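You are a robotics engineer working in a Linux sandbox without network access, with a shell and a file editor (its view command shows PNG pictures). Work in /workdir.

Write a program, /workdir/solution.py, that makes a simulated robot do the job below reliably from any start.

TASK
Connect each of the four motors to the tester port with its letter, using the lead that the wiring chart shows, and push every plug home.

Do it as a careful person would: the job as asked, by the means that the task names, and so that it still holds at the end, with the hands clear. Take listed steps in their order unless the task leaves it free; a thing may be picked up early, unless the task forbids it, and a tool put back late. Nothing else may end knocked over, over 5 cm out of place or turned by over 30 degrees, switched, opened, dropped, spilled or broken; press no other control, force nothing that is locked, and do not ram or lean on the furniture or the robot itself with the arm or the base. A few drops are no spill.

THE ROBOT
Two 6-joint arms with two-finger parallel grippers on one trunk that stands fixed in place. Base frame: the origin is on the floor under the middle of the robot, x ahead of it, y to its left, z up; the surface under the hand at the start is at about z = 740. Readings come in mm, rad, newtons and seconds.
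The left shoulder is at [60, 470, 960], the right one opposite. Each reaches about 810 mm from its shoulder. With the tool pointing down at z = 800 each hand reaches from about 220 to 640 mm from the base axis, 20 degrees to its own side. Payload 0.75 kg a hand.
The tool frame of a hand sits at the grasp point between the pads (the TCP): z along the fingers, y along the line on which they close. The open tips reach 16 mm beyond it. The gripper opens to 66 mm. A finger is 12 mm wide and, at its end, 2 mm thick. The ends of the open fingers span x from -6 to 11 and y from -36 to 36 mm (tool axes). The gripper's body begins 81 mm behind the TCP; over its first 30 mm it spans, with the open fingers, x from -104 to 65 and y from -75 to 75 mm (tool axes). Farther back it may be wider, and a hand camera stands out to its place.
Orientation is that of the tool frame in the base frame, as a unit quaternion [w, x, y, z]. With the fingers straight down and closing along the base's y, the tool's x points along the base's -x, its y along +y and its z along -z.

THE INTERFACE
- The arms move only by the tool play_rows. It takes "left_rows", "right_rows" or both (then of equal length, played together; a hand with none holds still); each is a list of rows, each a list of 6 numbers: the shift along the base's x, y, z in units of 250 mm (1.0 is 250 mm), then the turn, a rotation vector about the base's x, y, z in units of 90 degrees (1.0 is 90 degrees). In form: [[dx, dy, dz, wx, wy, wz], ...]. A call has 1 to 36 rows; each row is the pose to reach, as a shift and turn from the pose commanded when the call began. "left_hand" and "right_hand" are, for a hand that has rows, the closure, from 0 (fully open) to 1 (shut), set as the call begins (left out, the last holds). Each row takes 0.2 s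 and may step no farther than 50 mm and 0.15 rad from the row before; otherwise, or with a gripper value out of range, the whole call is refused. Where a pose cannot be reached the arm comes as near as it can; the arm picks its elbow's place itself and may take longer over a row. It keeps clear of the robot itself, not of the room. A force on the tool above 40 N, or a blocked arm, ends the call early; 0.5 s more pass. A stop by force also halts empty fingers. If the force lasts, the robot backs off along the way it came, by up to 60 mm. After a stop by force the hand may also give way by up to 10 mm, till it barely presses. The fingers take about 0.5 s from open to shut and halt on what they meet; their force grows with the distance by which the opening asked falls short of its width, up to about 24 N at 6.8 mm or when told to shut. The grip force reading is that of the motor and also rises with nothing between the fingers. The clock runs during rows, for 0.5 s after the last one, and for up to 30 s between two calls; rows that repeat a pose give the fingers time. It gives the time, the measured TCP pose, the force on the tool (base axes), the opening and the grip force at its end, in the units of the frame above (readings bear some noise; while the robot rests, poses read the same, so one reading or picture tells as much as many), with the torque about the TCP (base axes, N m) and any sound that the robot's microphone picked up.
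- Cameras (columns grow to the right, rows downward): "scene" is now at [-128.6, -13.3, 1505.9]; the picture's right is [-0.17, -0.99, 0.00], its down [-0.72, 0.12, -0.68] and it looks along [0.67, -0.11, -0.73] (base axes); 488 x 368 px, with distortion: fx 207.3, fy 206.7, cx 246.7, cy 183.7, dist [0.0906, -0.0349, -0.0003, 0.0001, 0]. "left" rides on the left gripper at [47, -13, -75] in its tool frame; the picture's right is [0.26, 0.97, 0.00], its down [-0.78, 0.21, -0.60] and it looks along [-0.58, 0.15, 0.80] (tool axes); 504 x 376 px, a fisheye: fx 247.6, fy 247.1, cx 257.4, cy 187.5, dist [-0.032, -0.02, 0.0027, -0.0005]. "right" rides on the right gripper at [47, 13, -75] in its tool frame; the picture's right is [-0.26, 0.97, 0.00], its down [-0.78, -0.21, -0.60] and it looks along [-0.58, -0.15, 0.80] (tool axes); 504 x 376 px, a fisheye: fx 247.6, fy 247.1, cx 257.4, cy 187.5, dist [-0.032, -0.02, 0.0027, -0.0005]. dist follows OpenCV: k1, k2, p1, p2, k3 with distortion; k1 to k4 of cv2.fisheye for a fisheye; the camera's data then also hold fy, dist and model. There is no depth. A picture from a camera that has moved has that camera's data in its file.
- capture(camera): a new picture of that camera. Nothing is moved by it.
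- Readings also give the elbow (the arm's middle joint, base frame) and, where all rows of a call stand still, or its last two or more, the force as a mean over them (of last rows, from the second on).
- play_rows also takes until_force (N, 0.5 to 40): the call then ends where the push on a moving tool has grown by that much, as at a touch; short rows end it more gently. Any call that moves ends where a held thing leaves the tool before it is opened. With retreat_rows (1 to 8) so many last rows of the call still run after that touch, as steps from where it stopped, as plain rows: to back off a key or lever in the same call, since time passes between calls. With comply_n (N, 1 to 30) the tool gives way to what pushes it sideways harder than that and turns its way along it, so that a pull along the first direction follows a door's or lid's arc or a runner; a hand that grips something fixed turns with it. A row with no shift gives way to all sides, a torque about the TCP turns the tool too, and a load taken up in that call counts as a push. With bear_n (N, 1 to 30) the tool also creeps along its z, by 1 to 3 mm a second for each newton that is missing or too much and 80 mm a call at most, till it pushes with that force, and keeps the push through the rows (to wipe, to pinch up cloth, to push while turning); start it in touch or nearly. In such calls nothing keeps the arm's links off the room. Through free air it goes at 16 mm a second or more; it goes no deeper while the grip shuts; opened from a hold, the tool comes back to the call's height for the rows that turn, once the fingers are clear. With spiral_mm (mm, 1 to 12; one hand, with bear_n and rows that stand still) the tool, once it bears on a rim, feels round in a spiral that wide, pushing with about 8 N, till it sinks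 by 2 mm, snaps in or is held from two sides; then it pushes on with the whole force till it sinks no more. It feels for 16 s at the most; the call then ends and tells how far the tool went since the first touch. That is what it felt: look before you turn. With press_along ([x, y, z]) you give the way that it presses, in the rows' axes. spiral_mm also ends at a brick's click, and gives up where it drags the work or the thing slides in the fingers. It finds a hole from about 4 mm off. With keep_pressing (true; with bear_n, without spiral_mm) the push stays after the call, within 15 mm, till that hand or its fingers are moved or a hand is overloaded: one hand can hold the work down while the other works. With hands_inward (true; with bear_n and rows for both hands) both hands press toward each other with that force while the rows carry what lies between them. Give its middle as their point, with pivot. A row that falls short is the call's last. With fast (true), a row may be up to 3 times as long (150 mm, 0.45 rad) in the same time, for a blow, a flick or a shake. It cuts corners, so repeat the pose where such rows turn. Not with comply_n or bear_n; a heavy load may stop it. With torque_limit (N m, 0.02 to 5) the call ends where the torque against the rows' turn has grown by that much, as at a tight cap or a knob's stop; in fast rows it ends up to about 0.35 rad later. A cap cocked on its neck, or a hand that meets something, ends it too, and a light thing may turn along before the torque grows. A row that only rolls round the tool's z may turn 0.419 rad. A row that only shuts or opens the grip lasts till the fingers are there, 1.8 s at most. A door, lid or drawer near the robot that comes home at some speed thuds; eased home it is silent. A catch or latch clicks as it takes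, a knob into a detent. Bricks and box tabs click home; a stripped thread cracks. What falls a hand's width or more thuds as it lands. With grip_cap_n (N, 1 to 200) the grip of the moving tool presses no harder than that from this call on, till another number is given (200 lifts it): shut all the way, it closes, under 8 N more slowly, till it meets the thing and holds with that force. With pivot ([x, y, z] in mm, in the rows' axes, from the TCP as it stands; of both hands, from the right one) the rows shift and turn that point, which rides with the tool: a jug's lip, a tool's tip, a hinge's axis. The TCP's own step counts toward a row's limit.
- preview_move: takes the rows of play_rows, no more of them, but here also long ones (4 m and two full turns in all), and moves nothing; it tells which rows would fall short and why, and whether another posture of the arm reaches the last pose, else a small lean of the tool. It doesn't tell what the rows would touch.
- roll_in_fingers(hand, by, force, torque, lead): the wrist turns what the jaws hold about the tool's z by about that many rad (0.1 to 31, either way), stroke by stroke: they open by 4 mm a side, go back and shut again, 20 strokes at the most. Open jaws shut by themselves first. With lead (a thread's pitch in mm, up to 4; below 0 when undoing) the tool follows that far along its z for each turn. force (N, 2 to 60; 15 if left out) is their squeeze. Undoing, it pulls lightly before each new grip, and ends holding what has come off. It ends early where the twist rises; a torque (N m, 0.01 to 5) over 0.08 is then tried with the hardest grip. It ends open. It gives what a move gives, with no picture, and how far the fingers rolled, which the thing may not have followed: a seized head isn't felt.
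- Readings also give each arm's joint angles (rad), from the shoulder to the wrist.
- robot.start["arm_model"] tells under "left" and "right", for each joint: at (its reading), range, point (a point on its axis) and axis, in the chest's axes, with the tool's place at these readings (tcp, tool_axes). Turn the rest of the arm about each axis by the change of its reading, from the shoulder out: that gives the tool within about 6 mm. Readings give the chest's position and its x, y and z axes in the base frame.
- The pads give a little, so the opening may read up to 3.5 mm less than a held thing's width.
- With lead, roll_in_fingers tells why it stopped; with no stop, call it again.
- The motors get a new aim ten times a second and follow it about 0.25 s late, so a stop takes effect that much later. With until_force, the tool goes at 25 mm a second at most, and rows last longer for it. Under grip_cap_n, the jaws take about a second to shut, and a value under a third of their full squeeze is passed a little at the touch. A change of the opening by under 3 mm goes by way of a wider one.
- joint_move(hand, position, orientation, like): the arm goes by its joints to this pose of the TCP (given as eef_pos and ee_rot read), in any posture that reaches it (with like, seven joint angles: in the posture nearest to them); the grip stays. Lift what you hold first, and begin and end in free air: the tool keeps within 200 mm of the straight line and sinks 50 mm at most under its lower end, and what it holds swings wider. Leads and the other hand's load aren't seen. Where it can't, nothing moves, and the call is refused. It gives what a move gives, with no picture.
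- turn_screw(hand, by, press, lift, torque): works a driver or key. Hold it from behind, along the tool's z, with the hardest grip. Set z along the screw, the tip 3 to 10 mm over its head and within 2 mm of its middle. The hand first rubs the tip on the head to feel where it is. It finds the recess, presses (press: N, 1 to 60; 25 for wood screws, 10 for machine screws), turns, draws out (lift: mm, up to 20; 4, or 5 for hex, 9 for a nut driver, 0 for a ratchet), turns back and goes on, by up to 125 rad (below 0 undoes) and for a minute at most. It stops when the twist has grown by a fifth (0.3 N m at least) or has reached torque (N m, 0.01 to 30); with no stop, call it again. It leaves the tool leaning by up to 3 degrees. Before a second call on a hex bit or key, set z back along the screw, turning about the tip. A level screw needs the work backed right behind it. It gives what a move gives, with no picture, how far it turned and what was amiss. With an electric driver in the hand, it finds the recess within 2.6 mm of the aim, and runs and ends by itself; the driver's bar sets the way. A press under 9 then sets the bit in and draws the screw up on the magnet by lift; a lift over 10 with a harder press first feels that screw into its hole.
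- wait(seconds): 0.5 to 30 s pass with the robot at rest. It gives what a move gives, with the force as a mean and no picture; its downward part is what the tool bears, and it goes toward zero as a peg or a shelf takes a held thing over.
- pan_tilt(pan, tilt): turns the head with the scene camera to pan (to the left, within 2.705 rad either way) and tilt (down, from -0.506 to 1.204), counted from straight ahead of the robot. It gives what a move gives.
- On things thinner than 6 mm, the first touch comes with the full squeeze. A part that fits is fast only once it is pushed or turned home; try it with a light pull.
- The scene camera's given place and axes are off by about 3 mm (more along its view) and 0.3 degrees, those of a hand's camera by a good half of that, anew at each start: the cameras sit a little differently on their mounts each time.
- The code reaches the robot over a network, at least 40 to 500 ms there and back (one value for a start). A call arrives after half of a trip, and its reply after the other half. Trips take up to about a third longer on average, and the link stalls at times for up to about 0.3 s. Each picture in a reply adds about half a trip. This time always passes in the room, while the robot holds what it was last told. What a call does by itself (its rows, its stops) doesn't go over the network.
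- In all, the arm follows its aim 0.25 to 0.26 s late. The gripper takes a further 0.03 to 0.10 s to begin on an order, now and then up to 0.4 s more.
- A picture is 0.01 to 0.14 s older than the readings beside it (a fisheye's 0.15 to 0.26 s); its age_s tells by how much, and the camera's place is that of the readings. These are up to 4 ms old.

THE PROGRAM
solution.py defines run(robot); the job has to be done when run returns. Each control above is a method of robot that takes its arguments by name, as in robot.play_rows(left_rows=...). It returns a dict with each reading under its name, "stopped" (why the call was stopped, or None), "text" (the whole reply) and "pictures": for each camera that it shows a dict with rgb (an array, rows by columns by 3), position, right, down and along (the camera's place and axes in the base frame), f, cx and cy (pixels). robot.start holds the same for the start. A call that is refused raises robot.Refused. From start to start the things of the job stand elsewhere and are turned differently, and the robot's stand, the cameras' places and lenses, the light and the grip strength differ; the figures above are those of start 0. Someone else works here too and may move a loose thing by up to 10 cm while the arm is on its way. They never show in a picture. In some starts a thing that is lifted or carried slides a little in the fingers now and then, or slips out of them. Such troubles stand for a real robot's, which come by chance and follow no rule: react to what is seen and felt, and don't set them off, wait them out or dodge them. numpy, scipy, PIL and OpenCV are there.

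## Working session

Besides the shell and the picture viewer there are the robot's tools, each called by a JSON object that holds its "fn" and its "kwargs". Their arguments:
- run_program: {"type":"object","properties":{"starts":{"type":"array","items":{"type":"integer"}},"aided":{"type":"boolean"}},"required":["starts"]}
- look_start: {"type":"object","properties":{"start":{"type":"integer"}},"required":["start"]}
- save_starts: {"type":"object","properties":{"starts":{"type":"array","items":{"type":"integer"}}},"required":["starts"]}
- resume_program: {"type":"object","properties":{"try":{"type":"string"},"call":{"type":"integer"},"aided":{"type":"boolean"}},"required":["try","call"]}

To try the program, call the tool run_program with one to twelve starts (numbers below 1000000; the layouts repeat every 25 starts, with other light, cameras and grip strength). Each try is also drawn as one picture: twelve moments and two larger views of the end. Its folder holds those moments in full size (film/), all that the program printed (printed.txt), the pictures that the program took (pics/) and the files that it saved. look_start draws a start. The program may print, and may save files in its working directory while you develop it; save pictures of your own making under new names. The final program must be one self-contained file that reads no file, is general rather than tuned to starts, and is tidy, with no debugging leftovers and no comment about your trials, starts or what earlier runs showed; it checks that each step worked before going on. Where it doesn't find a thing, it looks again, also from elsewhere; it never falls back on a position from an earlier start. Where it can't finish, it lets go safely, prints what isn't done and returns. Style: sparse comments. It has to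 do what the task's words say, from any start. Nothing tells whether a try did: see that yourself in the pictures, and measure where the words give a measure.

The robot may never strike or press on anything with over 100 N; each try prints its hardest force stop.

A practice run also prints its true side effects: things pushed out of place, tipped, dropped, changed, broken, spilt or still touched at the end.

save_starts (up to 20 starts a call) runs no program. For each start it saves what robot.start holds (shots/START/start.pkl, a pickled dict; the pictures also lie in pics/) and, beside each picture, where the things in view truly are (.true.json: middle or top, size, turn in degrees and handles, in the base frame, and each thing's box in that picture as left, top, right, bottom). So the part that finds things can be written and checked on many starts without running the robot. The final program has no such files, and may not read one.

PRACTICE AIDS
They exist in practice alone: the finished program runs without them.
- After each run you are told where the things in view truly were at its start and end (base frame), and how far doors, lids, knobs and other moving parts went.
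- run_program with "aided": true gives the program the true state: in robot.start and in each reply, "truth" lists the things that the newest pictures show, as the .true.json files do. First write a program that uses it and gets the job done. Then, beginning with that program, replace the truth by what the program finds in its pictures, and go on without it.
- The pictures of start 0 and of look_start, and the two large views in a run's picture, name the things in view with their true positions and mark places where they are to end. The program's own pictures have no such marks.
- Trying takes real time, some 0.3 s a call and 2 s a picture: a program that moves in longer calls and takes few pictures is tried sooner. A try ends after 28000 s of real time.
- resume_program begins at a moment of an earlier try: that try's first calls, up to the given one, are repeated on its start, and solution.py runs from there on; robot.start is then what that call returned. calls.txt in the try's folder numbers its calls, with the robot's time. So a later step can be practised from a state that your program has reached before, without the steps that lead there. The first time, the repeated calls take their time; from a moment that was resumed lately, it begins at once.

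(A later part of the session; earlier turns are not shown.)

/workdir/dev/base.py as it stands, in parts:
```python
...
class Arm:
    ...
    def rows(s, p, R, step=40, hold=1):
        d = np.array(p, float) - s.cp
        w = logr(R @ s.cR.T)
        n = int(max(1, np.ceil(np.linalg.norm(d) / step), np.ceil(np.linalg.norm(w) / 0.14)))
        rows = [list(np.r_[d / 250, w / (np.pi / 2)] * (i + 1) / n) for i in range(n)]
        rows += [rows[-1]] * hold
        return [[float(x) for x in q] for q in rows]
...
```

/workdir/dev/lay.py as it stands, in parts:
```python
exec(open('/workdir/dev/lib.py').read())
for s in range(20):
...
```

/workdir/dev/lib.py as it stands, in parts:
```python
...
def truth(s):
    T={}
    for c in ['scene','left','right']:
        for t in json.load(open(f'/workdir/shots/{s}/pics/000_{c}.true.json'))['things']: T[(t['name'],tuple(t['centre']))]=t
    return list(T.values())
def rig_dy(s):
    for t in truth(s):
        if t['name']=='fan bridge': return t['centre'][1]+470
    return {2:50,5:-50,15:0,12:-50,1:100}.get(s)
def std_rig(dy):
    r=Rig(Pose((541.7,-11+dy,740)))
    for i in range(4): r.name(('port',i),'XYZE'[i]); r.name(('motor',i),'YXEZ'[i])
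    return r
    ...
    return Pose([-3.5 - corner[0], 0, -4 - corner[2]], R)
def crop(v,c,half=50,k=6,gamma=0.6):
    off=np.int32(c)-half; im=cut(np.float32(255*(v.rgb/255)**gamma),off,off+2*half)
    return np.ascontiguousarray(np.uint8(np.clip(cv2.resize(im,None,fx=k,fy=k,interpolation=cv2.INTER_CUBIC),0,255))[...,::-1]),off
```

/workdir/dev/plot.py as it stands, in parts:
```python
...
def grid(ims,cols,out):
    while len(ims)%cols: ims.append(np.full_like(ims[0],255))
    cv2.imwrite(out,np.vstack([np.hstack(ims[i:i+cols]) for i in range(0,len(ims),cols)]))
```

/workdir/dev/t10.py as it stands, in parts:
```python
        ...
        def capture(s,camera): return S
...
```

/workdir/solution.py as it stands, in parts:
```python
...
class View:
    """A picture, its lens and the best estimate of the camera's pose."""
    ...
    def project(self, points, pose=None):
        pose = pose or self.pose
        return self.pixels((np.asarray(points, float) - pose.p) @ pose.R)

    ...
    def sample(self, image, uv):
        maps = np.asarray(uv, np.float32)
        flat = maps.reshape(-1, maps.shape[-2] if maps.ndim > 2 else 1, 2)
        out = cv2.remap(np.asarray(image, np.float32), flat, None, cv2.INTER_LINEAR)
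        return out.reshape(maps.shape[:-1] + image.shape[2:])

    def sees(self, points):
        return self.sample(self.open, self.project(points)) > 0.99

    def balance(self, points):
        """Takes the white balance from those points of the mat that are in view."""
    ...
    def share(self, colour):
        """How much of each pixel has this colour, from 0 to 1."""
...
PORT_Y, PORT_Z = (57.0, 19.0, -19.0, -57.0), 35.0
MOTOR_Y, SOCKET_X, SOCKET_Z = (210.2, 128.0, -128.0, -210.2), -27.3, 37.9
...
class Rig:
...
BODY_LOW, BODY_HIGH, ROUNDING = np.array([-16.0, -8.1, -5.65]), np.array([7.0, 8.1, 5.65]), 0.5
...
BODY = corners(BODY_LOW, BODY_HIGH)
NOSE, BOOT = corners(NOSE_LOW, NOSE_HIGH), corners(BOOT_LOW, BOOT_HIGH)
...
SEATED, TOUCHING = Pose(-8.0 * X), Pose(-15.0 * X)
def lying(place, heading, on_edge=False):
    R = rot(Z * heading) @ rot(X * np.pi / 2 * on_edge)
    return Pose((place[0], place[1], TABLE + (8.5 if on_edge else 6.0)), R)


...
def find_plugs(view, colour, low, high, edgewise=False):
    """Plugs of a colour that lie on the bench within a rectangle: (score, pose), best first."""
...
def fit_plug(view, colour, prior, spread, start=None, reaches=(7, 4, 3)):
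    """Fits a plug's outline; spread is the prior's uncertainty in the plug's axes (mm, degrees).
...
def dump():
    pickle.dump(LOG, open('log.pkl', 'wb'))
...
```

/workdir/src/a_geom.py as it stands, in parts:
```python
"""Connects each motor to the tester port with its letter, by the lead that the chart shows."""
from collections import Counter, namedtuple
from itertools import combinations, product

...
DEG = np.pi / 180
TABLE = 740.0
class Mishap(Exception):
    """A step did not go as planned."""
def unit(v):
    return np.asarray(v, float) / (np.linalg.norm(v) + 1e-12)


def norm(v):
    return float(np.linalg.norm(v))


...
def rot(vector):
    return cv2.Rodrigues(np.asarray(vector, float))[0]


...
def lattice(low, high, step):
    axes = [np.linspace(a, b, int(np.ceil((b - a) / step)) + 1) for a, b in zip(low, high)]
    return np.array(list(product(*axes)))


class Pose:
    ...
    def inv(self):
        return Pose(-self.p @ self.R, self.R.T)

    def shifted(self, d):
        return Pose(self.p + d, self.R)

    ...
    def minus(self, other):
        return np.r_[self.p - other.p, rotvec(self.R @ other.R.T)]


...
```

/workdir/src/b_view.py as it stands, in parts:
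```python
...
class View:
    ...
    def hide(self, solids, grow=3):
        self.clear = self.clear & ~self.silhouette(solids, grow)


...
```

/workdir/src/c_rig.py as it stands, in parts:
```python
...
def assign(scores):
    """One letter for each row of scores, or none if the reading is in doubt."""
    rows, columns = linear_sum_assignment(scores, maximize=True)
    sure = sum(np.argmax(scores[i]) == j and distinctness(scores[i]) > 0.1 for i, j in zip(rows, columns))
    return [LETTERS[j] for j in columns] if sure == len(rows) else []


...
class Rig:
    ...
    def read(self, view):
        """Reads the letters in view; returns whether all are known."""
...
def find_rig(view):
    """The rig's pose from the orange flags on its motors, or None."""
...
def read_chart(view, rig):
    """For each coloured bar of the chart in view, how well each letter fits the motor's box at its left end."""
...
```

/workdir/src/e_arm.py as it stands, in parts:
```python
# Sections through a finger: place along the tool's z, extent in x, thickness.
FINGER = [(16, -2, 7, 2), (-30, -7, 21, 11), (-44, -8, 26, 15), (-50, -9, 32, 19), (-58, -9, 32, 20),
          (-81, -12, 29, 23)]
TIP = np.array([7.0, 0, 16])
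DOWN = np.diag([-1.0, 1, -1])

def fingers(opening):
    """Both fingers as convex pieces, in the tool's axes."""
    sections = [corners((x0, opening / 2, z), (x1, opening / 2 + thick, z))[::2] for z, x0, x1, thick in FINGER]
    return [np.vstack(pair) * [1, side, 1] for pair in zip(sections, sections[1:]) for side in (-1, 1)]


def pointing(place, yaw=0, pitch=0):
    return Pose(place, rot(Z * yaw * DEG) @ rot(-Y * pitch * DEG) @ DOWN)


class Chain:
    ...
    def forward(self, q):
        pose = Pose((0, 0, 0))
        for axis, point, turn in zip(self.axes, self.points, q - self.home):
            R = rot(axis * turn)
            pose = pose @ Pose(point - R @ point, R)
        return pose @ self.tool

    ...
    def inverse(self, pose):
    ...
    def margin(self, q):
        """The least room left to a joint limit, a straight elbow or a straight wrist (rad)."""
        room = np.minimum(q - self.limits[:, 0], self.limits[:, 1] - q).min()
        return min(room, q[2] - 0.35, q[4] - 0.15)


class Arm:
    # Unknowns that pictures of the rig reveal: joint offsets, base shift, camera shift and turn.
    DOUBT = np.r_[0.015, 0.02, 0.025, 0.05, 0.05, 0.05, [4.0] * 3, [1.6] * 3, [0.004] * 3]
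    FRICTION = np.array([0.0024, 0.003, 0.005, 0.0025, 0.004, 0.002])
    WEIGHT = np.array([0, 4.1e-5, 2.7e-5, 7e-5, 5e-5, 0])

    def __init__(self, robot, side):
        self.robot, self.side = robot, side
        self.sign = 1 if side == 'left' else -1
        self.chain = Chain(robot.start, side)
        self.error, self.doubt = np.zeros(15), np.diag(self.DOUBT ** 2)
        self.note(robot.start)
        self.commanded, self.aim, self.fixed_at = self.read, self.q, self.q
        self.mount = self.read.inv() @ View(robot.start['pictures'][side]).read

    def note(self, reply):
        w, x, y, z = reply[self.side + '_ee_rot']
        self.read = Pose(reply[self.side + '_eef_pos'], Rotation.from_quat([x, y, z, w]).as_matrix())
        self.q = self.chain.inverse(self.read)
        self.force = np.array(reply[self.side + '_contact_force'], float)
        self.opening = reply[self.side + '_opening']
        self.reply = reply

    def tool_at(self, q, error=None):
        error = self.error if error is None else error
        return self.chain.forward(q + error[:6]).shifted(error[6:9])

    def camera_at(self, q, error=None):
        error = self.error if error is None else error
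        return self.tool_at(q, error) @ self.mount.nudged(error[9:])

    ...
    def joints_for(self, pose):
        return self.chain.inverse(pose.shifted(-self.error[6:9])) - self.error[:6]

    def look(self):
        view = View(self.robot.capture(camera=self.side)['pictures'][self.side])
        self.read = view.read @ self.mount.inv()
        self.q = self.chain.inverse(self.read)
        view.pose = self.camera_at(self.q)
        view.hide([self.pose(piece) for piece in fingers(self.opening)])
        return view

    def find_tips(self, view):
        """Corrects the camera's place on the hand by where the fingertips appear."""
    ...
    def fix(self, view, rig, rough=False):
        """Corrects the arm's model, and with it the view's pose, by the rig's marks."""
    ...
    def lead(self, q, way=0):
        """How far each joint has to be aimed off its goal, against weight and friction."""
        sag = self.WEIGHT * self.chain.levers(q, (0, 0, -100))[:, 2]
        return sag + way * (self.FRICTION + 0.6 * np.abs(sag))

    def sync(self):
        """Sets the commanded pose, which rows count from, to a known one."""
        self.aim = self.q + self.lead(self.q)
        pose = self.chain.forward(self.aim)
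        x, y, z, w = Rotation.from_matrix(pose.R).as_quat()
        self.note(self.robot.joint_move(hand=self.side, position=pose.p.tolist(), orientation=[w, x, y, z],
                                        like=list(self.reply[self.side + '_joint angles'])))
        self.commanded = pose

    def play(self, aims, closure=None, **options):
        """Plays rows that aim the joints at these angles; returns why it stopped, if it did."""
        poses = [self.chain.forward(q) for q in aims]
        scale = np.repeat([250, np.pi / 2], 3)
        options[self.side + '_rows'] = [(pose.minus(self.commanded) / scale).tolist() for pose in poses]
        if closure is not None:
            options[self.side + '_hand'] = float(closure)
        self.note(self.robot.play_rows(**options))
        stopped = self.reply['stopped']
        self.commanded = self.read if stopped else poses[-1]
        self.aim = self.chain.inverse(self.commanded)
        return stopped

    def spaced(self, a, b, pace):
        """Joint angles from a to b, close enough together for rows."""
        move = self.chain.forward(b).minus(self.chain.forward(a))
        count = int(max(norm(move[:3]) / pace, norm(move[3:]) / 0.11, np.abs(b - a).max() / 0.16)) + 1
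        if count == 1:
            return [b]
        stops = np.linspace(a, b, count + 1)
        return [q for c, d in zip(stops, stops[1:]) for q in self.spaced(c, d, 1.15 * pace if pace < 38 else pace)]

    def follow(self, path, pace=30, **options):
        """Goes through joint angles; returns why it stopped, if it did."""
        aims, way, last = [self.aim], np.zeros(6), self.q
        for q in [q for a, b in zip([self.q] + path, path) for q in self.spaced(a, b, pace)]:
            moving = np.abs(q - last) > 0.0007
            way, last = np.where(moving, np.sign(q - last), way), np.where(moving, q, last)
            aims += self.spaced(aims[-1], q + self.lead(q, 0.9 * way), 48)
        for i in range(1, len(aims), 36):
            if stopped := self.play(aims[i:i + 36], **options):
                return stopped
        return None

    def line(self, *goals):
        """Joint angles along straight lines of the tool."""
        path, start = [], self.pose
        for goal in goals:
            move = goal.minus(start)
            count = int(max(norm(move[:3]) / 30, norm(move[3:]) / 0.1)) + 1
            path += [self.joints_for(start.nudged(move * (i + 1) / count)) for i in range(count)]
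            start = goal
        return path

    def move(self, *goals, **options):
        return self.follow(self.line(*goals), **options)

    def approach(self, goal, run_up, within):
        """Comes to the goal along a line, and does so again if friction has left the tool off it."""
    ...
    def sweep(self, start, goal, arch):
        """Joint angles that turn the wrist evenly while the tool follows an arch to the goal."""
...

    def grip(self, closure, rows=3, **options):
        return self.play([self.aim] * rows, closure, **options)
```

```bash
cd /workdir && cat > src/f_room.py <<'EOF'
HOUSING = np.vstack([lattice((-27, -75, -111), (27, 75, -81), 15), lattice((35, -30, -100), (70, 30, -68), 15),
                     lattice((-104, -30, -150), (-45, 30, -108), 20), lattice((-45, -45, -240), (45, 45, -111), 30)])
FINGER_SKIN = np.array([(x, y, z) for z in [*range(16, -30, -4), *range(-30, -82, -10)]
                        for x0, x1, thick in [[np.interp(-z, -FINGER[:, 0], FINGER[:, i]) for i in (1, 2, 3)]]
                        for x in np.linspace(x0, x1, 4) for y in (0, thick)])


def hold(tilt, along=0, twist=0):
    """The tool in the axes of a plug that it grips by the sides, its fingers leaning toward the nose."""
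    lean, R = np.sin(tilt * DEG), rot(Z * twist * DEG) @ rot(-Y * tilt * DEG) @ DOWN
    return Pose([along - 4.5 + 4.4 * lean, 0, 4.5 * abs(lean) - 4] - R @ [2.5, 0, 16], R)


def gap(points, pose, low, high):
    """How far the nearest of the points is from a box."""
    local = pose.inv()(points)
    return np.linalg.norm(np.maximum(np.maximum(low - local, local - high), 0), axis=1).min()


class Room:
    """What the hands have to keep clear of."""

    def __init__(self, rig):
        self.rig, self.seated = rig, {}
        boxes = [((-38, -100, 0), (36, 100, PORT_Z)), ((62, -400, 0), (300, 400, 300))]
        for y in MOTOR_Y:
            boxes += [((SOCKET_X, y - 26, 0), (23, y + 26, 68)), ((-24, y - 24, 68), (24, y + 24, 94))]
        self.fixed = [(rig.pose, np.array(low), np.array(high)) for low, high in boxes]

    def seated_plugs(self):
        return [self.rig.mouth(site) @ SEATED for site in self.seated]

    def clearance(self, tool, opening, plugs=(), load=None):
        """The room left round a hand, and round the plug that it carries by this hold."""
        skin = FINGER_SKIN + Y * opening / 2
        slim = tool(np.vstack([skin, skin * [1, -1, 1]] + ([load.inv()(np.vstack([NOSE, BODY]))] if load else [])))
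        bulky = tool(HOUSING)
        boxes = self.fixed + [(plug, BODY_LOW - [6, 0, 0], BODY_HIGH + [6, 0, 0]) for plug in [*self.seated_plugs(), *plugs]]
        return min(bulky[:, 2].min() - TABLE - 4, *(min(gap(slim, *box), gap(bulky, *box) - 4) for box in boxes))


Plug = namedtuple('Plug', 'colour pose score')


class Bench:
    """The loose plugs and the cables on the mat."""
    LOW, HIGH, PITCH = np.array([170.0, -480]), np.array([540.0, 480]), 3.0

    def __init__(self, room, views):
        self.room, self.plugs, self.cables = room, [], {}
        xs, ys = (np.arange(a, b, self.PITCH) for a, b in zip(self.LOW, self.HIGH))
        self.grid = np.dstack([*np.meshgrid(xs, ys), np.full((len(ys), len(xs)), TABLE + 3)])
        for view in views:
            view.hide([plug(BODY) for plug in room.seated_plugs()])
        uvs = [view.project(self.grid) for view in views]
        unseen = [~view.sees(self.grid) for view in views]
        for colour in LEADS:
            maps = [view.sample(view.share(colour), uv) > 0.3 for view, uv in zip(views, uvs)]
            near = [cv2.dilate(np.uint8(m), np.ones((5, 5))) > 0 for m in maps]
            self.cables[colour] = (np.any([m & ~u for m, u in zip(maps, unseen)], 0)
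                                   & np.all([n | u for n, u in zip(near, unseen)], 0))
            self.plugs += self.loose(colour, views)

    def loose(self, colour, views):
        missing = 2 - list(self.room.seated.values()).count(colour)
        found = [Plug(colour, pose, score) for view in views if missing
                 for score, pose in find_plugs(view, colour, self.LOW, self.HIGH) if score > 0.6]
        found.sort(key=lambda plug: -plug.score)
        return [a for n, a in enumerate(found) if all(norm(a.pose.p - b.pose.p) > 24 for b in found[:n])][:missing]

    def clutter(self, colour, pose, rim):
        """The area, in square mm, of other leads within a rim round a plug."""
        others = np.any([cable for other, cable in self.cables.items() if other != colour], 0)
        local = pose.inv()(self.grid[others])[:, :2]
        return ((local > BODY_LOW[:2] - rim) & (local < BODY_HIGH[:2] + rim)).all(1).sum() * self.PITCH ** 2

    def other_end(self, plug):
        """Where the other plug of this lead is, if that is known."""
        ends = [self.room.rig.mouth(site) for site, colour in self.room.seated.items() if colour == plug.colour]
        ends += [other.pose for other in self.plugs if other.colour == plug.colour and other is not plug]
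        return ends[0].p if ends else None


EOF
python3 - <<'EOF'
p='/workdir/src/e_arm.py'; s=open(p).read()
s=s.replace('''FINGER = [(16, -2, 7, 2), (-30, -7, 21, 11), (-44, -8, 26, 15), (-50, -9, 32, 19), (-58, -9, 32, 20),
          (-81, -12, 29, 23)]''','''FINGER = np.array([(16, -2, 7, 2), (-30, -7, 21, 11), (-44, -8, 26, 15), (-50, -9, 32, 19),
                   (-58, -9, 32, 20), (-81, -12, 29, 23)])''')
s=s.replace("[4.0] * 3, [1.6] * 3","10, 10, 4, [1.6] * 3")
s=s.replace('''        self.commanded, self.aim, self.fixed_at = self.read, self.q, self.q
''','''        self.commanded, self.aim, self.fixed_at = None, self.q, self.q
        self.white, self.tips_found = None, False
''')
s=s.replace('''    def look(self):
        view = View(self.robot.capture(camera=self.side)['pictures'][self.side])
        self.read = view.read @ self.mount.inv()
        self.q = self.chain.inverse(self.read)
        view.pose = self.camera_at(self.q)
        view.hide([self.pose(piece) for piece in fingers(self.opening)])
        return view
''','''    def look(self, rig):
        view = View(self.robot.capture(camera=self.side)['pictures'][self.side])
        self.read = view.read @ self.mount.inv()
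        self.q = self.chain.inverse(self.read)
        view.pose = self.camera_at(self.q)
        view.hide([self.pose(piece) for piece in fingers(self.opening)])
        if not view.balance(rig.mat) and self.white is not None:
            view.white = self.white
        self.white = view.white
        return view
''')
old=s[s.index('    def play(self'):s.index('    def spaced(')]
new='''    def rows(self, aims):
        scale = np.repeat([250, np.pi / 2], 3)
        return {self.side + '_rows': [(self.chain.forward(q).minus(self.commanded) / scale).tolist() for q in aims]}

    def send(self, rows, opening=None, **options):
        if opening is not None:
            options[self.side + '_hand'] = float(np.clip(1 - opening / 66, 0, 1))
        self.note(self.robot.play_rows(**rows, **options))
        if self.reply['stopped'] or 'out of reach' in self.reply['text']:
            self.commanded = None

    def stay(self, **options):
        self.send({self.side + '_rows': [[0] * 6] * 3}, **options)

    def play(self, aims, opening=None):
        """Plays rows that aim the joints at these angles."""
        self.send(self.rows(aims), opening)
        if self.reply['stopped']:
            raise Mishap(self.reply['stopped'])
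        if self.commanded is None:
            self.sync()
        else:
            self.commanded, self.aim = self.chain.forward(aims[-1]), aims[-1]

    def would_reach(self, path):
        if self.commanded is None:
            self.sync()
        picked = [path[i] for i in np.unique(np.linspace(0, len(path) - 1, 30).astype(int))]
        return 'would fall short' not in self.robot.preview_move(**self.rows(picked))['text']

'''
s=s.replace(old,new)
s=s.replace("        self.commanded = pose\n","        self.commanded = pose\n")
old=s[s.index('    def follow(self'):s.index('    def line(')]
new='''    def follow(self, path, pace=30, opening=None):
        """Goes through joint angles."""
        if self.commanded is None:
            self.sync()
        aims, way, last = [self.aim], np.zeros(6), self.q
        for q in [q for a, b in zip([self.q] + path, path) for q in self.spaced(a, b, pace)]:
            moving = np.abs(q - last) > 0.0007
            way, last = np.where(moving, np.sign(q - last), way), np.where(moving, q, last)
            aims += self.spaced(aims[-1], q + self.lead(q, 0.9 * way), 48)
        for i in range(1, len(aims), 36):
            self.play(aims[i:i + 36], opening)
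        if norm(self.pose.p - self.tool_at(path[-1]).p) > 25:
            raise Mishap(f'the {self.side} hand fell short of its goal')

'''
s=s.replace(old,new)
s=s.replace("        return self.follow(self.line(*goals), **options)","        self.follow(self.line(*goals), **options)")
s=s[:s.index('    def grip(')].rstrip('\n')+'\n\n\n'
open(p,'w').write(s)
EOF
cat > src/g_plan.py <<'EOF'
OPEN, AJAR, SHUT = 66, 26, 0
PLUG_WIDTH = (14.0, 18.0)
TILTS = {'motor': (35, 28, 41, 20), 'port': (36, 41)}
ON_CABLE = -27
SLACK_LEAD = 320
Grasp = namedtuple('Grasp', 'arm tilt along twist')
Step = namedtuple('Step', 'plug grasp site spot')


def hover(tool):
    return (tool @ Pose(-20 * Z)).shifted(25 * Z)


def standoff(mouth, grip):
    return mouth @ TOUCHING @ Pose(-18 * X) @ grip @ Pose(-30 * Z)


def heading(pose):
    return np.arctan2(pose.R[1, 0], pose.R[0, 0])


def apart(a, b):
    return abs((a - b + np.pi) % (2 * np.pi) - np.pi)


def leeway(arm, *poses):
    """The least joint margin at these neighbouring poses of the tool."""
    q = np.array([arm.joints_for(pose) for pose in poses])
    return -1 if np.ptp(q, axis=0).max() > 1.5 else min(map(arm.chain.margin, q))


class Planner:
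    """Chooses which plug to take next, with which hand, and where to."""

    def __init__(self, arms, room, wiring):
        self.arms, self.room, self.rig, self.wiring = arms, room, room.rig, wiring
        self.setbacks = []

    def open_sites(self, colour):
        sites = [self.rig.site(kind, self.wiring[colour]) for kind in ('motor', 'port')]
        return [site for site in sites if site not in self.room.seated]

    def can_insert(self, arm, site, grip, least=0.06):
        mouth = self.rig.mouth(site)
        return (leeway(arm, standoff(mouth, grip), mouth @ SEATED @ grip) > least
                and self.room.clearance(mouth @ SEATED @ grip, PLUG_WIDTH[1]) > 0.5)

    def can_take(self, grasp, pose, others=(), least=0.07):
        tool = pose @ hold(*grasp[1:])
        return (leeway(grasp.arm, hover(tool), tool, tool.shifted(50 * Z)) > least
                and all(self.room.clearance(t, AJAR, others) > 2.5 for t in (tool, tool.shifted(14 * Z), hover(tool))))

    def inserters(self, site):
        options = [(arm, tilt) for tilt in TILTS[site.kind] for arm in self.arms]
        return [(arm, tilt) for arm, tilt in options if self.can_insert(arm, site, hold(tilt))]

    def tries(self, plug):
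        return sum(colour == plug.colour and norm(place - plug.pose.p) < 30 for colour, place in self.setbacks)

    def in_front_of(self, site, pose):
        x, y, _ = self.rig.mouth(site).inv()(pose.p)
        return site.kind == 'motor' and x > -100 and abs(y) < 45

    def cost(self, bench, plug, site):
        """Motors come first, then the ports whose leads the other leads will pass over."""
        mouth, motor = self.rig.mouth(site), self.rig.site('motor', self.wiring[plug.colour])
        others = [other for other in bench.plugs if other is not plug]
        cost = 2 * sum(self.in_front_of(site, other.pose) for other in others)
        if site.kind == 'motor':
            cost += 1.5 * sum(norm(other.pose.p - mouth.p) < norm(plug.pose.p - mouth.p)
                              for other in others if other.colour == plug.colour)
        else:
            span = sorted([PORT_Y[site.index], MOTOR_Y[motor.index]])
            cost += 1.5 + 3 * (motor not in self.room.seated)
            cost += 2 * sum(span[0] < PORT_Y[s.index] < span[1] for s in SITES[4:] if s not in self.room.seated)
        return cost

    def steps(self, bench):
        """The steps that could be taken next, the most promising first."""
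        options = []
        for plug in bench.plugs:
            doubt = (min(bench.clutter(plug.colour, plug.pose, 6) / 60, 1.5) + 10 * max(0.85 - plug.score, 0)
                     + 1.2 * self.tries(plug) - plug.pose.p[0] / 500)
            for site in self.open_sites(plug.colour):
                cost = doubt + self.cost(bench, plug, site)
                options.append((cost + 1.2 * (self.tries(plug) > 1), self.insertions, plug, site))
                options.append((cost + 0.4, self.relocations, plug, site))
            if any(self.in_front_of(site, plug.pose) for site in SITES if site not in self.room.seated):
                options.append((doubt + 1.6, self.relocations, plug, self.open_sites(plug.colour)[-1]))
        for _, kind, plug, site in sorted(options, key=lambda option: option[0]):
            yield from islice(kind(bench, plug, site), 6)

    def insertions(self, bench, plug, site):
        others = [other.pose for other in bench.plugs if other is not plug]
        for least, twist, (arm, tilt) in product((0.15, 0.07), (0, 8, -8), self.inserters(site)):
            grasp = Grasp(arm, tilt, 0, twist)
            if self.can_take(grasp, plug.pose, others, least):
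                yield Step(plug, grasp, site, None)

    def relocations(self, bench, plug, site):
        """Ways to lay a plug where a hand that reaches its socket can take it."""
        others = [other.pose for other in bench.plugs if other is not plug]
        alongs = (ON_CABLE, 0) if self.tries(plug) % 2 else (0, ON_CABLE)
        arms = sorted(self.arms, key=lambda arm: -arm.sign * plug.pose.p[1])
        spots = self.spots(bench, plug, site)
        for along, twist, tilt, arm in product(alongs, (0, 180), (10, -10, 25, -25), arms):
            grasp = Grasp(arm, tilt, along, twist)
            if self.can_take(grasp, plug.pose, others):
                start = arm.joints_for(plug.pose @ hold(*grasp[1:]))
                for spot in spots:
                    turn = arm.joints_for(spot @ hold(*grasp[1:])) - start
                    if abs(turn[5]) < 3.3 and self.can_take(grasp, spot, others):
                        yield Step(plug, grasp, None, spot)
                        break

    def spots(self, bench, plug, site):
        """Free places on the mat from which the plug could go into this socket, the best first."""
        anchor, here = bench.other_end(plug), plug.pose.p
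        if anchor is None:
            anchor = plug.pose(-SLACK_LEAD * X)
        ranked = []
        for place in lattice((270, -270, TABLE), (420, 270, TABLE), 30):
            d = place - anchor
            if 50 < norm(place - here) and norm(d) < SLACK_LEAD:
                cost = norm(place - here) / 250 + min(bench.clutter(plug.colour, Pose(place + 4.5 * X), 22) / 60, 3)
                ranked += [(cost + apart(h, np.arctan2(d[1], d[0])) + 0.3 * apart(h, heading(plug.pose)), place, h)
                           for h in np.arange(-180, 180, 20) * DEG]
        takers = [Grasp(arm, tilt, 0, 0) for arm, tilt in self.inserters(site) if tilt == TILTS[site.kind][0]]
        good = (lying(place, h) for _, place, h in sorted(ranked, key=lambda r: r[0])
                if any(all(self.can_take(grasp, lying(place, h + turn), least=0.2) for turn in (-0.35, 0.35))
                       for grasp in takers))
        return list(islice(good, 25))


EOF
sed -i 's/from itertools import combinations, product/from itertools import combinations, islice, product/; s/from collections import Counter, namedtuple/from collections import namedtuple/' src/a_geom.py
cat > src/z_job.py <<'EOF'
ARCHES = [30 * Z, 70 * Z, 50 * Z - 60 * X, 110 * Z - 40 * X, 80 * Z - 130 * X, 0 * Z]


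class Job:
    def __init__(self, robot):
        self.robot = robot
        self.arms = [Arm(robot, 'left'), Arm(robot, 'right')]
        self.rig = self.room = self.planner = None
        self.held = None

    def do(self):
        self.locate_rig()
        for arm in self.arms:
            self.calibrate(arm)
        if len(self.rig.letters) < len(SITES):
            raise Mishap('the letters on the motors and ports could not be read')
        self.planner = Planner(self.arms, self.room, self.read_wiring())
        idle = 0
        for _ in range(45):
            if len(self.room.seated) == len(SITES):
                return
            bench = self.survey(idle)
            step = next((step for step in self.planner.steps(bench) if self.permitted(step)), None)
            idle = 0 if step else idle + 1
            if step:
                self.attempt(step, bench)
            elif idle > 4:
                raise Mishap('no remaining plug can be found or reached')

    def name(self, site):
        return f'{site.kind} {self.rig.letters[site]}'

    def route(self, arm, goal):
        load = self.held[1] if self.held else None

        def clearance(tool):
            return self.room.clearance(tool, arm.opening, load=load) if self.room else 99
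        wanted, options = min(25, clearance(arm.pose) - 1, clearance(goal) - 1), []
        for arch in ARCHES:
            path = arm.sweep(arm.q, goal, arch)
            if min(map(arm.chain.margin, path)) > min(0.03, arm.chain.margin(arm.q)):
                options.append((min(clearance(arm.tool_at(q)) for q in path), path))
                if options[-1][0] >= wanted:
                    break
        room, path = max(options, key=lambda option: option[0], default=(0, None))
        return path if path and room >= min(6, wanted) else None

    def travel(self, arm, goal, opening=None):
        path = self.route(arm, goal)
        if path is None:
            raise Mishap(f'there is no clear way for the {arm.side} hand')
        arm.follow(path, 22 if self.held else 36, opening)

    def park(self, arm, variant=0):
        """Lifts a hand to where it is out of the way and overlooks its half of the mat."""
        x, y, z, yaw = [(330, 270, 1030, 95), (400, 230, 980, 110), (290, 330, 1000, 60)][variant % 3]
        middle = self.rig.pose.p[1] if self.rig else 0
        goal = pointing((x, arm.sign * y + 0.5 * middle, z), -arm.sign * yaw, -8)
        if norm(arm.pose.p - goal.p) > 15:
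            self.travel(arm, goal, OPEN)

    def locate_rig(self):
        for arm in self.arms:
            self.park(arm)
        for variant, pan in enumerate((0, 0.25, -0.25)):
            for arm in self.arms:
                self.park(arm, variant)
            self.robot.pan_tilt(pan=pan, tilt=0.85)
            view = View(self.robot.capture(camera='scene')['pictures']['scene'])
            view.balance(lattice((250, -250, TABLE), (450, 250, TABLE), 10))
            if pose := find_rig(view):
                self.rig = Rig(pose)
                self.room = Room(self.rig)
                return
        raise Mishap('the motors and the tester were not found')

    def calibrate(self, arm):
        """Shows the rig to a hand's camera from several sides, and reads the letters meanwhile."""
        fixes = 0
        for x, y, z, yaw, pitch in [(-100, 70, 120, 0, 25), (-120, 175, 90, 0, 35), (-110, 20, 115, -10, 25),
                                    (-130, 130, 130, -20, 25), (-120, 210, 100, -20, 30), (-90, 110, 110, 10, 20)]:
            goal = self.rig.pose @ pointing((x, arm.sign * y, z), arm.sign * yaw, pitch)
            if leeway(arm, goal) < 0.1:
                continue
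            self.travel(arm, goal, OPEN)
            view = arm.look(self.rig)
            if arm.fix(view, self.rig, rough=fixes < 2):
                fixes += 1
                if self.rig.read(view):
                    arm.fix(view, self.rig)
            unread = arm is self.arms[-1] and len(self.rig.letters) < len(SITES)
            if fixes >= 3 and not unread:
                break
        self.park(arm)
        if fixes < 2:
            raise Mishap(f'the {arm.side} camera does not recognise the rig')

    def read_wiring(self):
        arm, evidence = self.arms[0], {colour: np.zeros(4) for colour in LEADS}
        for x, y, z, yaw in [(-190, 140, 260, -22), (-160, 140, 270, -36), (-160, 160, 250, -10), (-220, 200, 300, -30)]:
            self.travel(arm, self.rig.pose @ pointing((x, y, z), yaw, 15), OPEN)
            for colour, scores in read_chart(arm.look(self.rig), self.rig).items():
                evidence[colour] = max(evidence[colour], scores, key=distinctness)
            if letters := assign(list(evidence.values())):
                print('chart:', ', '.join(f'{colour} lead for {letter}' for colour, letter in zip(LEADS, letters)))
                return dict(zip(LEADS, letters))
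        raise Mishap('the wiring chart could not be read')

    def see(self, arm):
        view = arm.look(self.rig)
        if self.held:
            plug = arm.pose @ self.held[1].inv()
            view.hide([plug(BODY), plug(NOSE), plug(BOOT)], 5)
        arm.fix(view, self.rig)
        return view

    def survey(self, variant):
        for arm in self.arms:
            self.park(arm, variant)
        return Bench(self.room, [self.see(arm) for arm in self.arms])

    def permitted(self, step):
        """Whether the robot's own body leaves the hand room to take the plug."""
        arm, tool = step.grasp.arm, step.plug.pose @ hold(*step.grasp[1:])
        path = self.route(arm, hover(tool))
        return bool(path) and arm.would_reach(path + [arm.joints_for(tool.shifted(-6 * X))])

    def attempt(self, step, bench):
        arm = step.grasp.arm
        try:
            self.take(step, bench)
            if step.site:
                self.insert(arm, step.site)
            else:
                self.lay_down(arm, step.spot)
        except Mishap as mishap:
            print(f'{step.plug.colour} lead: {mishap}')
            self.planner.setbacks.append((step.plug.colour, step.plug.pose.p))
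            self.recover(arm)

    def take(self, step, bench):
        plug, grasp = step.plug, step.grasp
        arm, pose, grip = grasp.arm, plug.pose, hold(*grasp[1:])
        others = [other.pose for other in bench.plugs if other is not plug]
        self.travel(arm, hover(pose @ grip), AJAR)
        for _ in range(3):
            view = self.see(arm)
            arm.tips_found = arm.tips_found or arm.find_tips(view)
            found = find_plugs(view, plug.colour, pose.p[:2] - 30, pose.p[:2] + 30)
            if not found or found[0][0] < 0.7:
                raise Mishap('the plug is not where it was seen')
            fitted, length = fit_plug(view, plug.colour, found[0][1], (5, 5, 1.5, 1, 1, 8))
            fitted = fitted if length > 30 else found[0][1]
            change = fitted.minus(pose)
            pose = lying(fitted.p, heading(fitted)).shifted(Z * np.clip(fitted.p[2] - TABLE - 6, -0.5, 3))
            if not self.planner.can_take(grasp, pose, others, 0.02):
                raise Mishap('the plug cannot be taken as it lies')
            if norm(change[:3]) < 12 and norm(change[3:]) < 20 * DEG:
                break
            arm.move(hover(pose @ grip))
        arm.approach(pose @ grip, 14 * Z, 1.5)
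        arm.stay(opening=SHUT)
        low, high = PLUG_WIDTH if grasp.along == 0 else (0.8, 7)
        if not low < arm.opening < high:
            raise Mishap(f'the fingers closed to {arm.opening} mm')
        self.held = plug.colour, hold(grasp.tilt, grasp.along, 180 * round(grasp.twist / 180))
        arm.move(arm.pose.shifted((45 if step.site else 30) * Z), pace=12)

    def lay_down(self, arm, spot):
        tool = spot @ self.held[1]
        self.travel(arm, tool.shifted(30 * Z))
        arm.move(tool.shifted(0.5 * Z), pace=8)
        self.let_go(arm)
        arm.move(arm.pose.shifted(45 * Z), pace=15)

    def let_go(self, arm):
        arm.stay(opening=AJAR)
        self.held = None

    def study_grip(self, arm, site):
        """Measures how the plug sits in the fingers, and where the hand is."""
        colour, grip = self.held
        view = self.see(arm)
        pose, length = fit_plug(view, colour, arm.pose @ grip.inv(), (3, 2, 3, 2, 6, 3))
        if length < 40:
            raise Mishap('the plug does not sit in the fingers as it should')
        self.held = colour, pose.inv() @ arm.pose
        if not self.planner.can_insert(arm, site, self.held[1], 0.02):
            raise Mishap('the plug has shifted too far in the fingers')
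        return self.held[1]

    def insert(self, arm, site):
        colour, grip = self.held
        mouth = self.rig.mouth(site)
        axis, touching = mouth.R[:, 0], mouth @ TOUCHING
        self.travel(arm, standoff(mouth, grip))
        for _ in range(3):
            grip = self.study_grip(arm, site)
            arm.move(touching @ Pose(-10 * X) @ grip, pace=12)
            grip = self.study_grip(arm, site)
            arm.approach(touching @ Pose(-2.5 * X) @ grip, -7.5 * axis, 1.0)
            arm.stay(bear_n=15, spiral_mm=4, press_along=axis.tolist())
            if 'snap' in arm.reply.get('heard', ''):
                self.room.seated[site] = colour
                self.let_go(arm)
                arm.move(arm.pose @ Pose(-45 * Z), pace=12)
                self.see(arm)
                print(f'{colour} lead: home in {self.name(site)}')
                return
            arm.move(arm.pose.shifted(-15 * axis), standoff(mouth, grip), pace=10)
        raise Mishap(f'the plug did not go into {self.name(site)}')

    def recover(self, arm):
        """Lays down what the hand still holds, and lifts it clear."""
        for _ in range(3):
            try:
                if self.held and arm.opening > 0.8:
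                    here = arm.pose @ self.held[1].inv()
                    place = np.minimum(here.p, self.rig.pose.p[0] - 130 + 1e4 * (Y + Z))
                    spots = [lying(place + arm.sign * y * Y, h * DEG) for y in (0, 60) for h in (0, -45, 45, -90, 90)]
                    self.lay_down(arm, max(spots, key=lambda spot: min(leeway(arm, spot @ self.held[1]), 0.2)))
                else:
                    self.let_go(arm)
                    arm.move((arm.pose @ Pose(-20 * Z)).shifted(20 * Z), pace=12)
                return self.park(arm)
            except Mishap as mishap:
                print(f'while backing out: {mishap}')


def run(robot):
    job = Job(robot)
    try:
        job.do()
    except Mishap as mishap:
        print(f'stopping: {mishap}')
    for arm in job.arms:
        job.park(arm)
EOF
cat > dev/dbg2.py <<'EOF'


# ---- development tracing ----
import pickle, time, traceback, sys, types
np.set_printoptions(suppress=True, linewidth=190, precision=1)
LOG = []
class Spy:
    def __init__(s, robot):
        s._r = robot; s.start = robot.start; s.Refused = robot.Refused; s.truth = robot.start.get('truth'); s.n = 0; s.t = 0
        LOG.append(('start', {}, robot.start))
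    def __getattr__(s, name):
        def call(**kw):
            r = getattr(s._r, name)(**kw); s.n += name != 'preview_move'
            if r.get('truth') is not None: s.truth = r['truth']
            s.t = r.get('time_s', s.t)
            LOG.append((name, kw, r))
            known = ('time_s', 'left_', 'right_', 'chest', 'head pan', 'left joints', 'right joints', 'taken', 'stops so')
            ex = [l[:200] for l in r.get('text', '').split('\n') if l and not l.startswith(known)]
            if ex and not (name == 'preview_move' and 'short' not in ex[0]): say('  !', name, ex)
            return r
        return call
SPY = None
def say(*a): print(f'[{SPY.n} {SPY.t:.0f}s]', *a)
def hd(p): return np.r_[p.p, heading(p) / DEG].round().astype(int).tolist()
def tp(colour): return [(*map(int, t['centre']), int((t['yaw'] + 270) % 360 - 180), t['tilt']) for t in SPY.truth or [] if t['name'] == colour + ' motor plug']
def df(a, b):
    d = (b.inv() @ a).minus(Pose((0, 0, 0))); return np.r_[d[:3], d[3:] / DEG]
VIEWS = []
def wrap(owner, name, after=None, before=None):
    f = owner[name] if isinstance(owner, dict) else getattr(owner, name)
    def g(*a, **k):
        pre = before(*a, **k) if before else None
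        r = f(*a, **k)
        if after: after(r, pre, *a, **k)
        return r
    owner.__setitem__(name, g) if isinstance(owner, dict) else setattr(owner, name, g)
G = globals()
def _fix(r, pre, arm, view, rig, **k):
    d = arm.pose.minus(pre); say('  fix', arm.side, len(r), np.r_[d[:3], d[3:] / DEG])
    VIEWS.append((len(LOG) - 1, arm.side, view.pose.p, view.pose.R, arm.pose.p, arm.pose.R, arm.opening, view.white))
wrap(Arm, 'fix', _fix, lambda arm, *a, **k: arm.pose)
wrap(Arm, 'find_tips', lambda r, pre, arm, v: say('  tips', r, arm.error[9:12]))
wrap(Arm, 'approach', lambda r, pre, arm, g, *a: say('  approach', (SPY.n - pre) // 2, arm.pose.p - g.p, 'F', arm.force), lambda *a: SPY.n)
wrap(Arm, 'stay', lambda r, pre, arm, **k: say('  stay', {a: b for a, b in k.items() if a != 'press_along'}, 'opening', arm.opening, 'moved', arm.pose.p - pre.p), lambda arm, **k: arm.pose)
wrap(G, 'find_rig', lambda r, pre, v: say('rig', r and hd(r)))
wrap(G, 'fit_plug', lambda r, pre, v, c, prior, *a, **k: say('  fit', r[1], df(r[0], prior), 'at', r[0].p, tp(c)))
def _bench(r, pre, b, *a):
    for c in LEADS: say('  bench', c, [(round(p.score, 2), hd(p.pose), int(b.clutter(c, p.pose, 6))) for p in b.plugs if p.colour == c], tp(c))
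wrap(Bench, '__init__', _bench)
def _att(job, step, bench):
    keep(job)
    say('STEP', step.plug.colour, hd(step.plug.pose), step.grasp.arm.side, step.grasp[1:], step.site and job.name(step.site), step.spot and hd(step.spot))
wrap(Job, 'attempt', None, _att)
_m = sys.modules['solmod'] = types.ModuleType('solmod')
for _k, _c in list(G.items()):
    if isinstance(_c, type) and _c.__module__ == __name__: _c.__module__ = 'solmod'; setattr(_m, _k, _c)
SAVED = {}
def keep(job):
    SAVED[SPY.n] = pickle.dumps(dict(arms=[{k: v for k, v in a.__dict__.items() if k != 'robot'} for a in job.arms], rig=job.rig.pose, letters=job.rig.letters,
                                     seated=job.room.seated, wiring=job.planner.wiring, setbacks=job.planner.setbacks))
_run = run
def run(robot):
    global SPY
    SPY = Spy(robot); t0 = time.process_time()
    try:
        _run(SPY)
    except Exception:
        print(traceback.format_exc())
    finally:
        say('END cpu', round(time.process_time() - t0))
        pickle.dump(LOG, open('log.pkl', 'wb')); pickle.dump(SAVED, open('state.pkl', 'wb')); pickle.dump(VIEWS, open('views.pkl', 'wb'))
EOF
cat > dev/mk.sh <<'EOF'
#!/bin/bash
# usage: mk.sh [d] [exp file]   (d = with tracing)
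cd /workdir; cat src/[a-z]_*.py > solution.py
if [ "$1" = d ]; then cat dev/dbg2.py $2 >> solution.py; fi
python3 -m py_compile solution.py && wc -l solution.py
EOF
sed -i 's#\[a-y\]_#[a-z]_#' dev/lib.py; python3 - <<'EOF'
p='/workdir/dev/lib.py'; s=open(p).read()
a=s.index('DOWN = np.diag'); b=s.index('def crop')
s=s[:a]+s[b:]
s=s.replace("{2:50,5:-50,","{2:50,5:0,")
s=s.replace("r.name(('port',i),'XYZE'[i]); r.name(('motor',i),'YXEZ'[i])","r.name(Site('port',i),'XYZE'[i]); r.name(Site('motor',i),'YXEZ'[i])")
open(p,'w').write(s)
EOF
dev/mk.sh d
cat > dev/t14.py <<'EOF'
exec(open('/workdir/dev/lib.py').read())
WIRING=dict(red='X',green='Y',blue='Z',yellow='E')
for s in range(20):
    S=start(s); dy=rig_dy(s); rig=std_rig(dy)
    class Rb: start=S
    arms=[Arm(Rb,'left'),Arm(Rb,'right')]; room=Room(rig); P=Planner(arms,room,WIRING)
    b=Bench.__new__(Bench); b.room=room; b.grid=np.zeros((2,2,3)); b.cables={c:np.zeros((2,2),bool) for c in LEADS}
    b.plugs=[]
    for t in truth(s):
        if t['name'].endswith('motor plug'):
            p=Plug(t['name'].split()[0],lying(t['centre'],(t['yaw']+90)*DEG)@Pose(2.3*X),0.9)
            if all(norm(p.pose.p-o.pose.p)>5 for o in b.plugs): b.plugs.append(p)
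    out=[]; t0=time.time()
    for k in range(20):
        st=next(P.steps(b),None)
        if st is None: break
        b.plugs=[p for p in b.plugs if p is not st.plug]
        if st.site: room.seated[st.site]=st.plug.colour; out.append(f"{st.plug.colour[0]}{st.grasp.arm.side[0].upper()}{st.grasp.tilt}>{st.site.kind[0]}")
        else:
            b.plugs.append(Plug(st.plug.colour,st.spot,0.9)); out.append(f"{st.plug.colour[0]}{st.grasp.arm.side[0].upper()}{st.grasp[1:]}>{st.spot.p[:2].astype(int).tolist()}{int(heading(st.spot)/DEG)}")
        a=P.rig.site('motor',WIRING[st.plug.colour])
        if st.site:
            for i,o in enumerate(b.plugs):
                if o.colour==st.plug.colour:
                    an=rig.mouth(st.site).p-30*X; d=o.pose.p-an; d[2]=0
                    if norm(d)>360: b.plugs[i]=Plug(o.colour,lying(an+unit(d)*360,np.arctan2(d[1],d[0])),0.9)
    print(s,dy,len(room.seated),round(time.time()-t0,1),' '.join(out))
EOF
python3 dev/t14.py
```

```text
1401 solution.py
0 0.0 7 4.8 yR35>m bR35>m yR36>p bR36>p gR(10, 0, 0)>[360, -30]-100 gL35>m rL35>m rL41>p
1 100.0 7 1.6 yR(-25, 0, 0)>[300, -60]-40 yR35>m gL(-25, 0, 0)>[420, 210]80 gL35>m bR35>m bL(25, 0, 0)>[420, 180]59 yL36>p bL36>p rL35>m rL36>p
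2 50 7 1.1 gL35>m bR35>m rL35>m rL36>p yR35>m yR36>p bL36>p
3 0.0 6 12.5 rR(-25, 0, 0)>[390, 0]-100 bR35>m gR(10, 0, 0)>[420, -60]-59 yR35>m yL(10, 0, 180)>[300, 30]119 yR36>p bR36>p gL35>m rL35>m
4 0.0 8 0.3 gL35>m bR20>m gR(-10, 0, 0)>[390, 0]-100 yR35>m yR36>p rL35>m bR36>p rL41>p gL36>p
5 0 8 0.7 yR35>m gL(10, 0, 0)>[420, 30]0 gL35>m rL35>m bR35>m yR41>p rL41>p gR36>p bR36>p
6 0.0 4 16.9 yR(-10, 0, 0)>[360, -150]-80 yR35>m bR35>m bR41>p rR(10, 0, 0)>[270, -150]-80 rL36>p
7 -50.0 7 2.9 rL35>m bR35>m gL(-10, 0, 0)>[390, 60]20 gL28>m rR36>p yR35>m yR36>p bR36>p
8 50.0 6 6.0 rL35>m gL(-25, 0, 0)>[360, 150]80 gL35>m rL36>p bR35>m bL36>p yL(10, 0, 0)>[360, 30]100 yR35>m
9 -100.0 6 4.4 gL20>m yR(-10, 0, 0)>[390, -270]-100 bR35>m rR35>m yR35>m rL(10, 0, 0)>[270, 150]80 rR36>p bR36>p
10 0.0 7 3.2 rL28>m gL(-25, 0, 0)>[390, 150]59 gL35>m bR35>m rR(10, 0, 0)>[360, -120]-59 rL36>p yR(10, 0, 180)>[420, -210]-80 yR35>m yR36>p bR36>p
11 100.0 7 2.6 gL35>m yL(25, -27, 0)>[360, 150]80 rL35>m yR(-10, 0, 0)>[420, -60]-59 bR35>m yR(10, 0, 0)>[360, -60]-59 rL36>p yR28>m yL36>p bL36>p
12 -50 8 0.1 gL20>m yR35>m rL35>m bR20>m yR36>p bR36>p rR36>p gR36>p
13 -100.0 8 0.4 gL28>m bR35>m gR(25, 0, 0)>[390, -180]-80 yR35>m yR36>p rL20>m rR36>p gR36>p bR36>p
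14 -50.0 7 11.2 gL(10, 0, 180)>[390, 0]100 rR(-25, 0, 0)>[390, -180]-80 bR35>m gR(-10, 0, 0)>[420, -240]-80 yR35>m yR36>p bR36>p gR(10, 0, 0)>[360, 60]20 gL35>m gR36>p rR(10, 0, 0)>[360, -30]-100 rL35>m
15 0 7 3.9 gL35>m rL(10, -27, 0)>[420, 60]0 rR(-10, 0, 0)>[390, 0]-100 bR35>m gR(10, 0, 0)>[390, -90]-59 yR35>m rL35>m rL36>p gL36>p bR36>p
16 50.0 7 2.0 gL(-25, 0, 0)>[420, 210]80 gL35>m bR35>m yL(10, -27, 0)>[420, 60]59 rL35>m rL36>p yR35>m yR36>p bL36>p
17 0.0 8 0.6 gL28>m rL35>m bR35>m gR(10, 0, 0)>[390, -90]-59 yR(-10, 0, 0)>[420, -210]-80 yR35>m yR41>p bR36>p rL36>p gL36>p
18 50.0 7 4.0 yR35>m gR(-10, 0, 0)>[390, 0]-100 gL35>m rR(10, 0, 0)>[420, -60]-59 bR35>m yL(10, 0, 0)>[360, 120]59 yR36>p bL36>p rL35>m rL36>p
19 0.0 7 0.4 yR20>m gL35>m rL35>m bR35>m yR41>p bR36>p rL36>p
```

```bash
cd /workdir && cat > dev/t15.py <<'EOF'
exec(open('/workdir/dev/lib.py').read())
S=start(0); rig=std_rig(0)
class Rb: start=S
L=Arm(Rb,'left'); room=Room(rig)
t=time.time()
for i in range(200): L.joints_for(pointing((300,100,800)))
print('ik',(time.time()-t)/200); t=time.time()
for i in range(200): room.clearance(pointing((300,100,800)),26)
print('cl',(time.time()-t)/200)
for tilt in (36,10,-20):
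  for h in (-135,-90,-45,0,45,90):
    row=[]
    for x in range(240,520,40):
        ys=[y for y in range(-300,400,10) if (lambda t: leeway(L,hover(t),t,t.shifted(50*Z))>0.1)(lying((x,y),h*DEG)@hold(tilt))]
        row.append((min(ys),max(ys),len(ys)==(max(ys)-min(ys))//10+1) if ys else None)
    print(tilt,h,' '.join('   -    ' if r is None else '%4d..%3d%s'%(r[0],r[1],' ' if r[2] else '*') for r in row))
EOF
python3 dev/t15.py
```

```text
ik 0.00013918042182922363
cl 0.0005401206016540527
36 -135 -120..390  -100..390   -70..390   -30..390    10..390    60..390   120..390 
36 -90 -200..260  -180..390  -160..390  -140..390  -110..390   -80..390   -40..390 
36 -45 -180..160  -170.. 20  -160..-30  -150..390* -130..390* -110..390*  -80..390*
36 0 -100..280   -90..290   -80..310   -70..340   -60..380   -40..360   -20..330 
36 45    0..380    10..390    20..390    30..390    50..390    70..390   100..390 
36 90   60..390    70..390    90..390   110..390   140..390   170..390   210..390 
10 -135 -100..390   -80..390   -60..390   -40..390   -10..390    30..390    70..390 
10 -90 -120..390  -110..390   -90..390   -70..390   -40..390   -10..390    30..390 
10 -45 -120..220  -100..250   -90..320   -70..390   -50..390   -20..390    10..390 
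10 0  -90..300   -80..310   -70..350   -50..390   -30..390     0..390    30..390 
10 45  -60..390   -50..390   -30..390   -20..390    10..390    40..390    70..390 
10 90  -40..390   -30..390   -10..390    10..390    40..390    70..390   110..390 
-20 -135  -40..390   -30..390   -20..390     0..390    20..390    50..390    80..390 
-20 -90  -10..390    10..390    20..390    50..390    70..390   100..390   140..390 
-20 -45  -10..390    10..390    30..390    60..390    90..390   130..390   180..390 
-20 0  -50..390   -30..390     0..390    30..390    60..390   110..390   160..390 
-20 45 -110..390   -90..390   -70..390   -40..390   -10..390    30..390    80..390 
-20 90 -150..390  -130..390  -120..390   -90..390   -70..390   -40..390     0..390 
```

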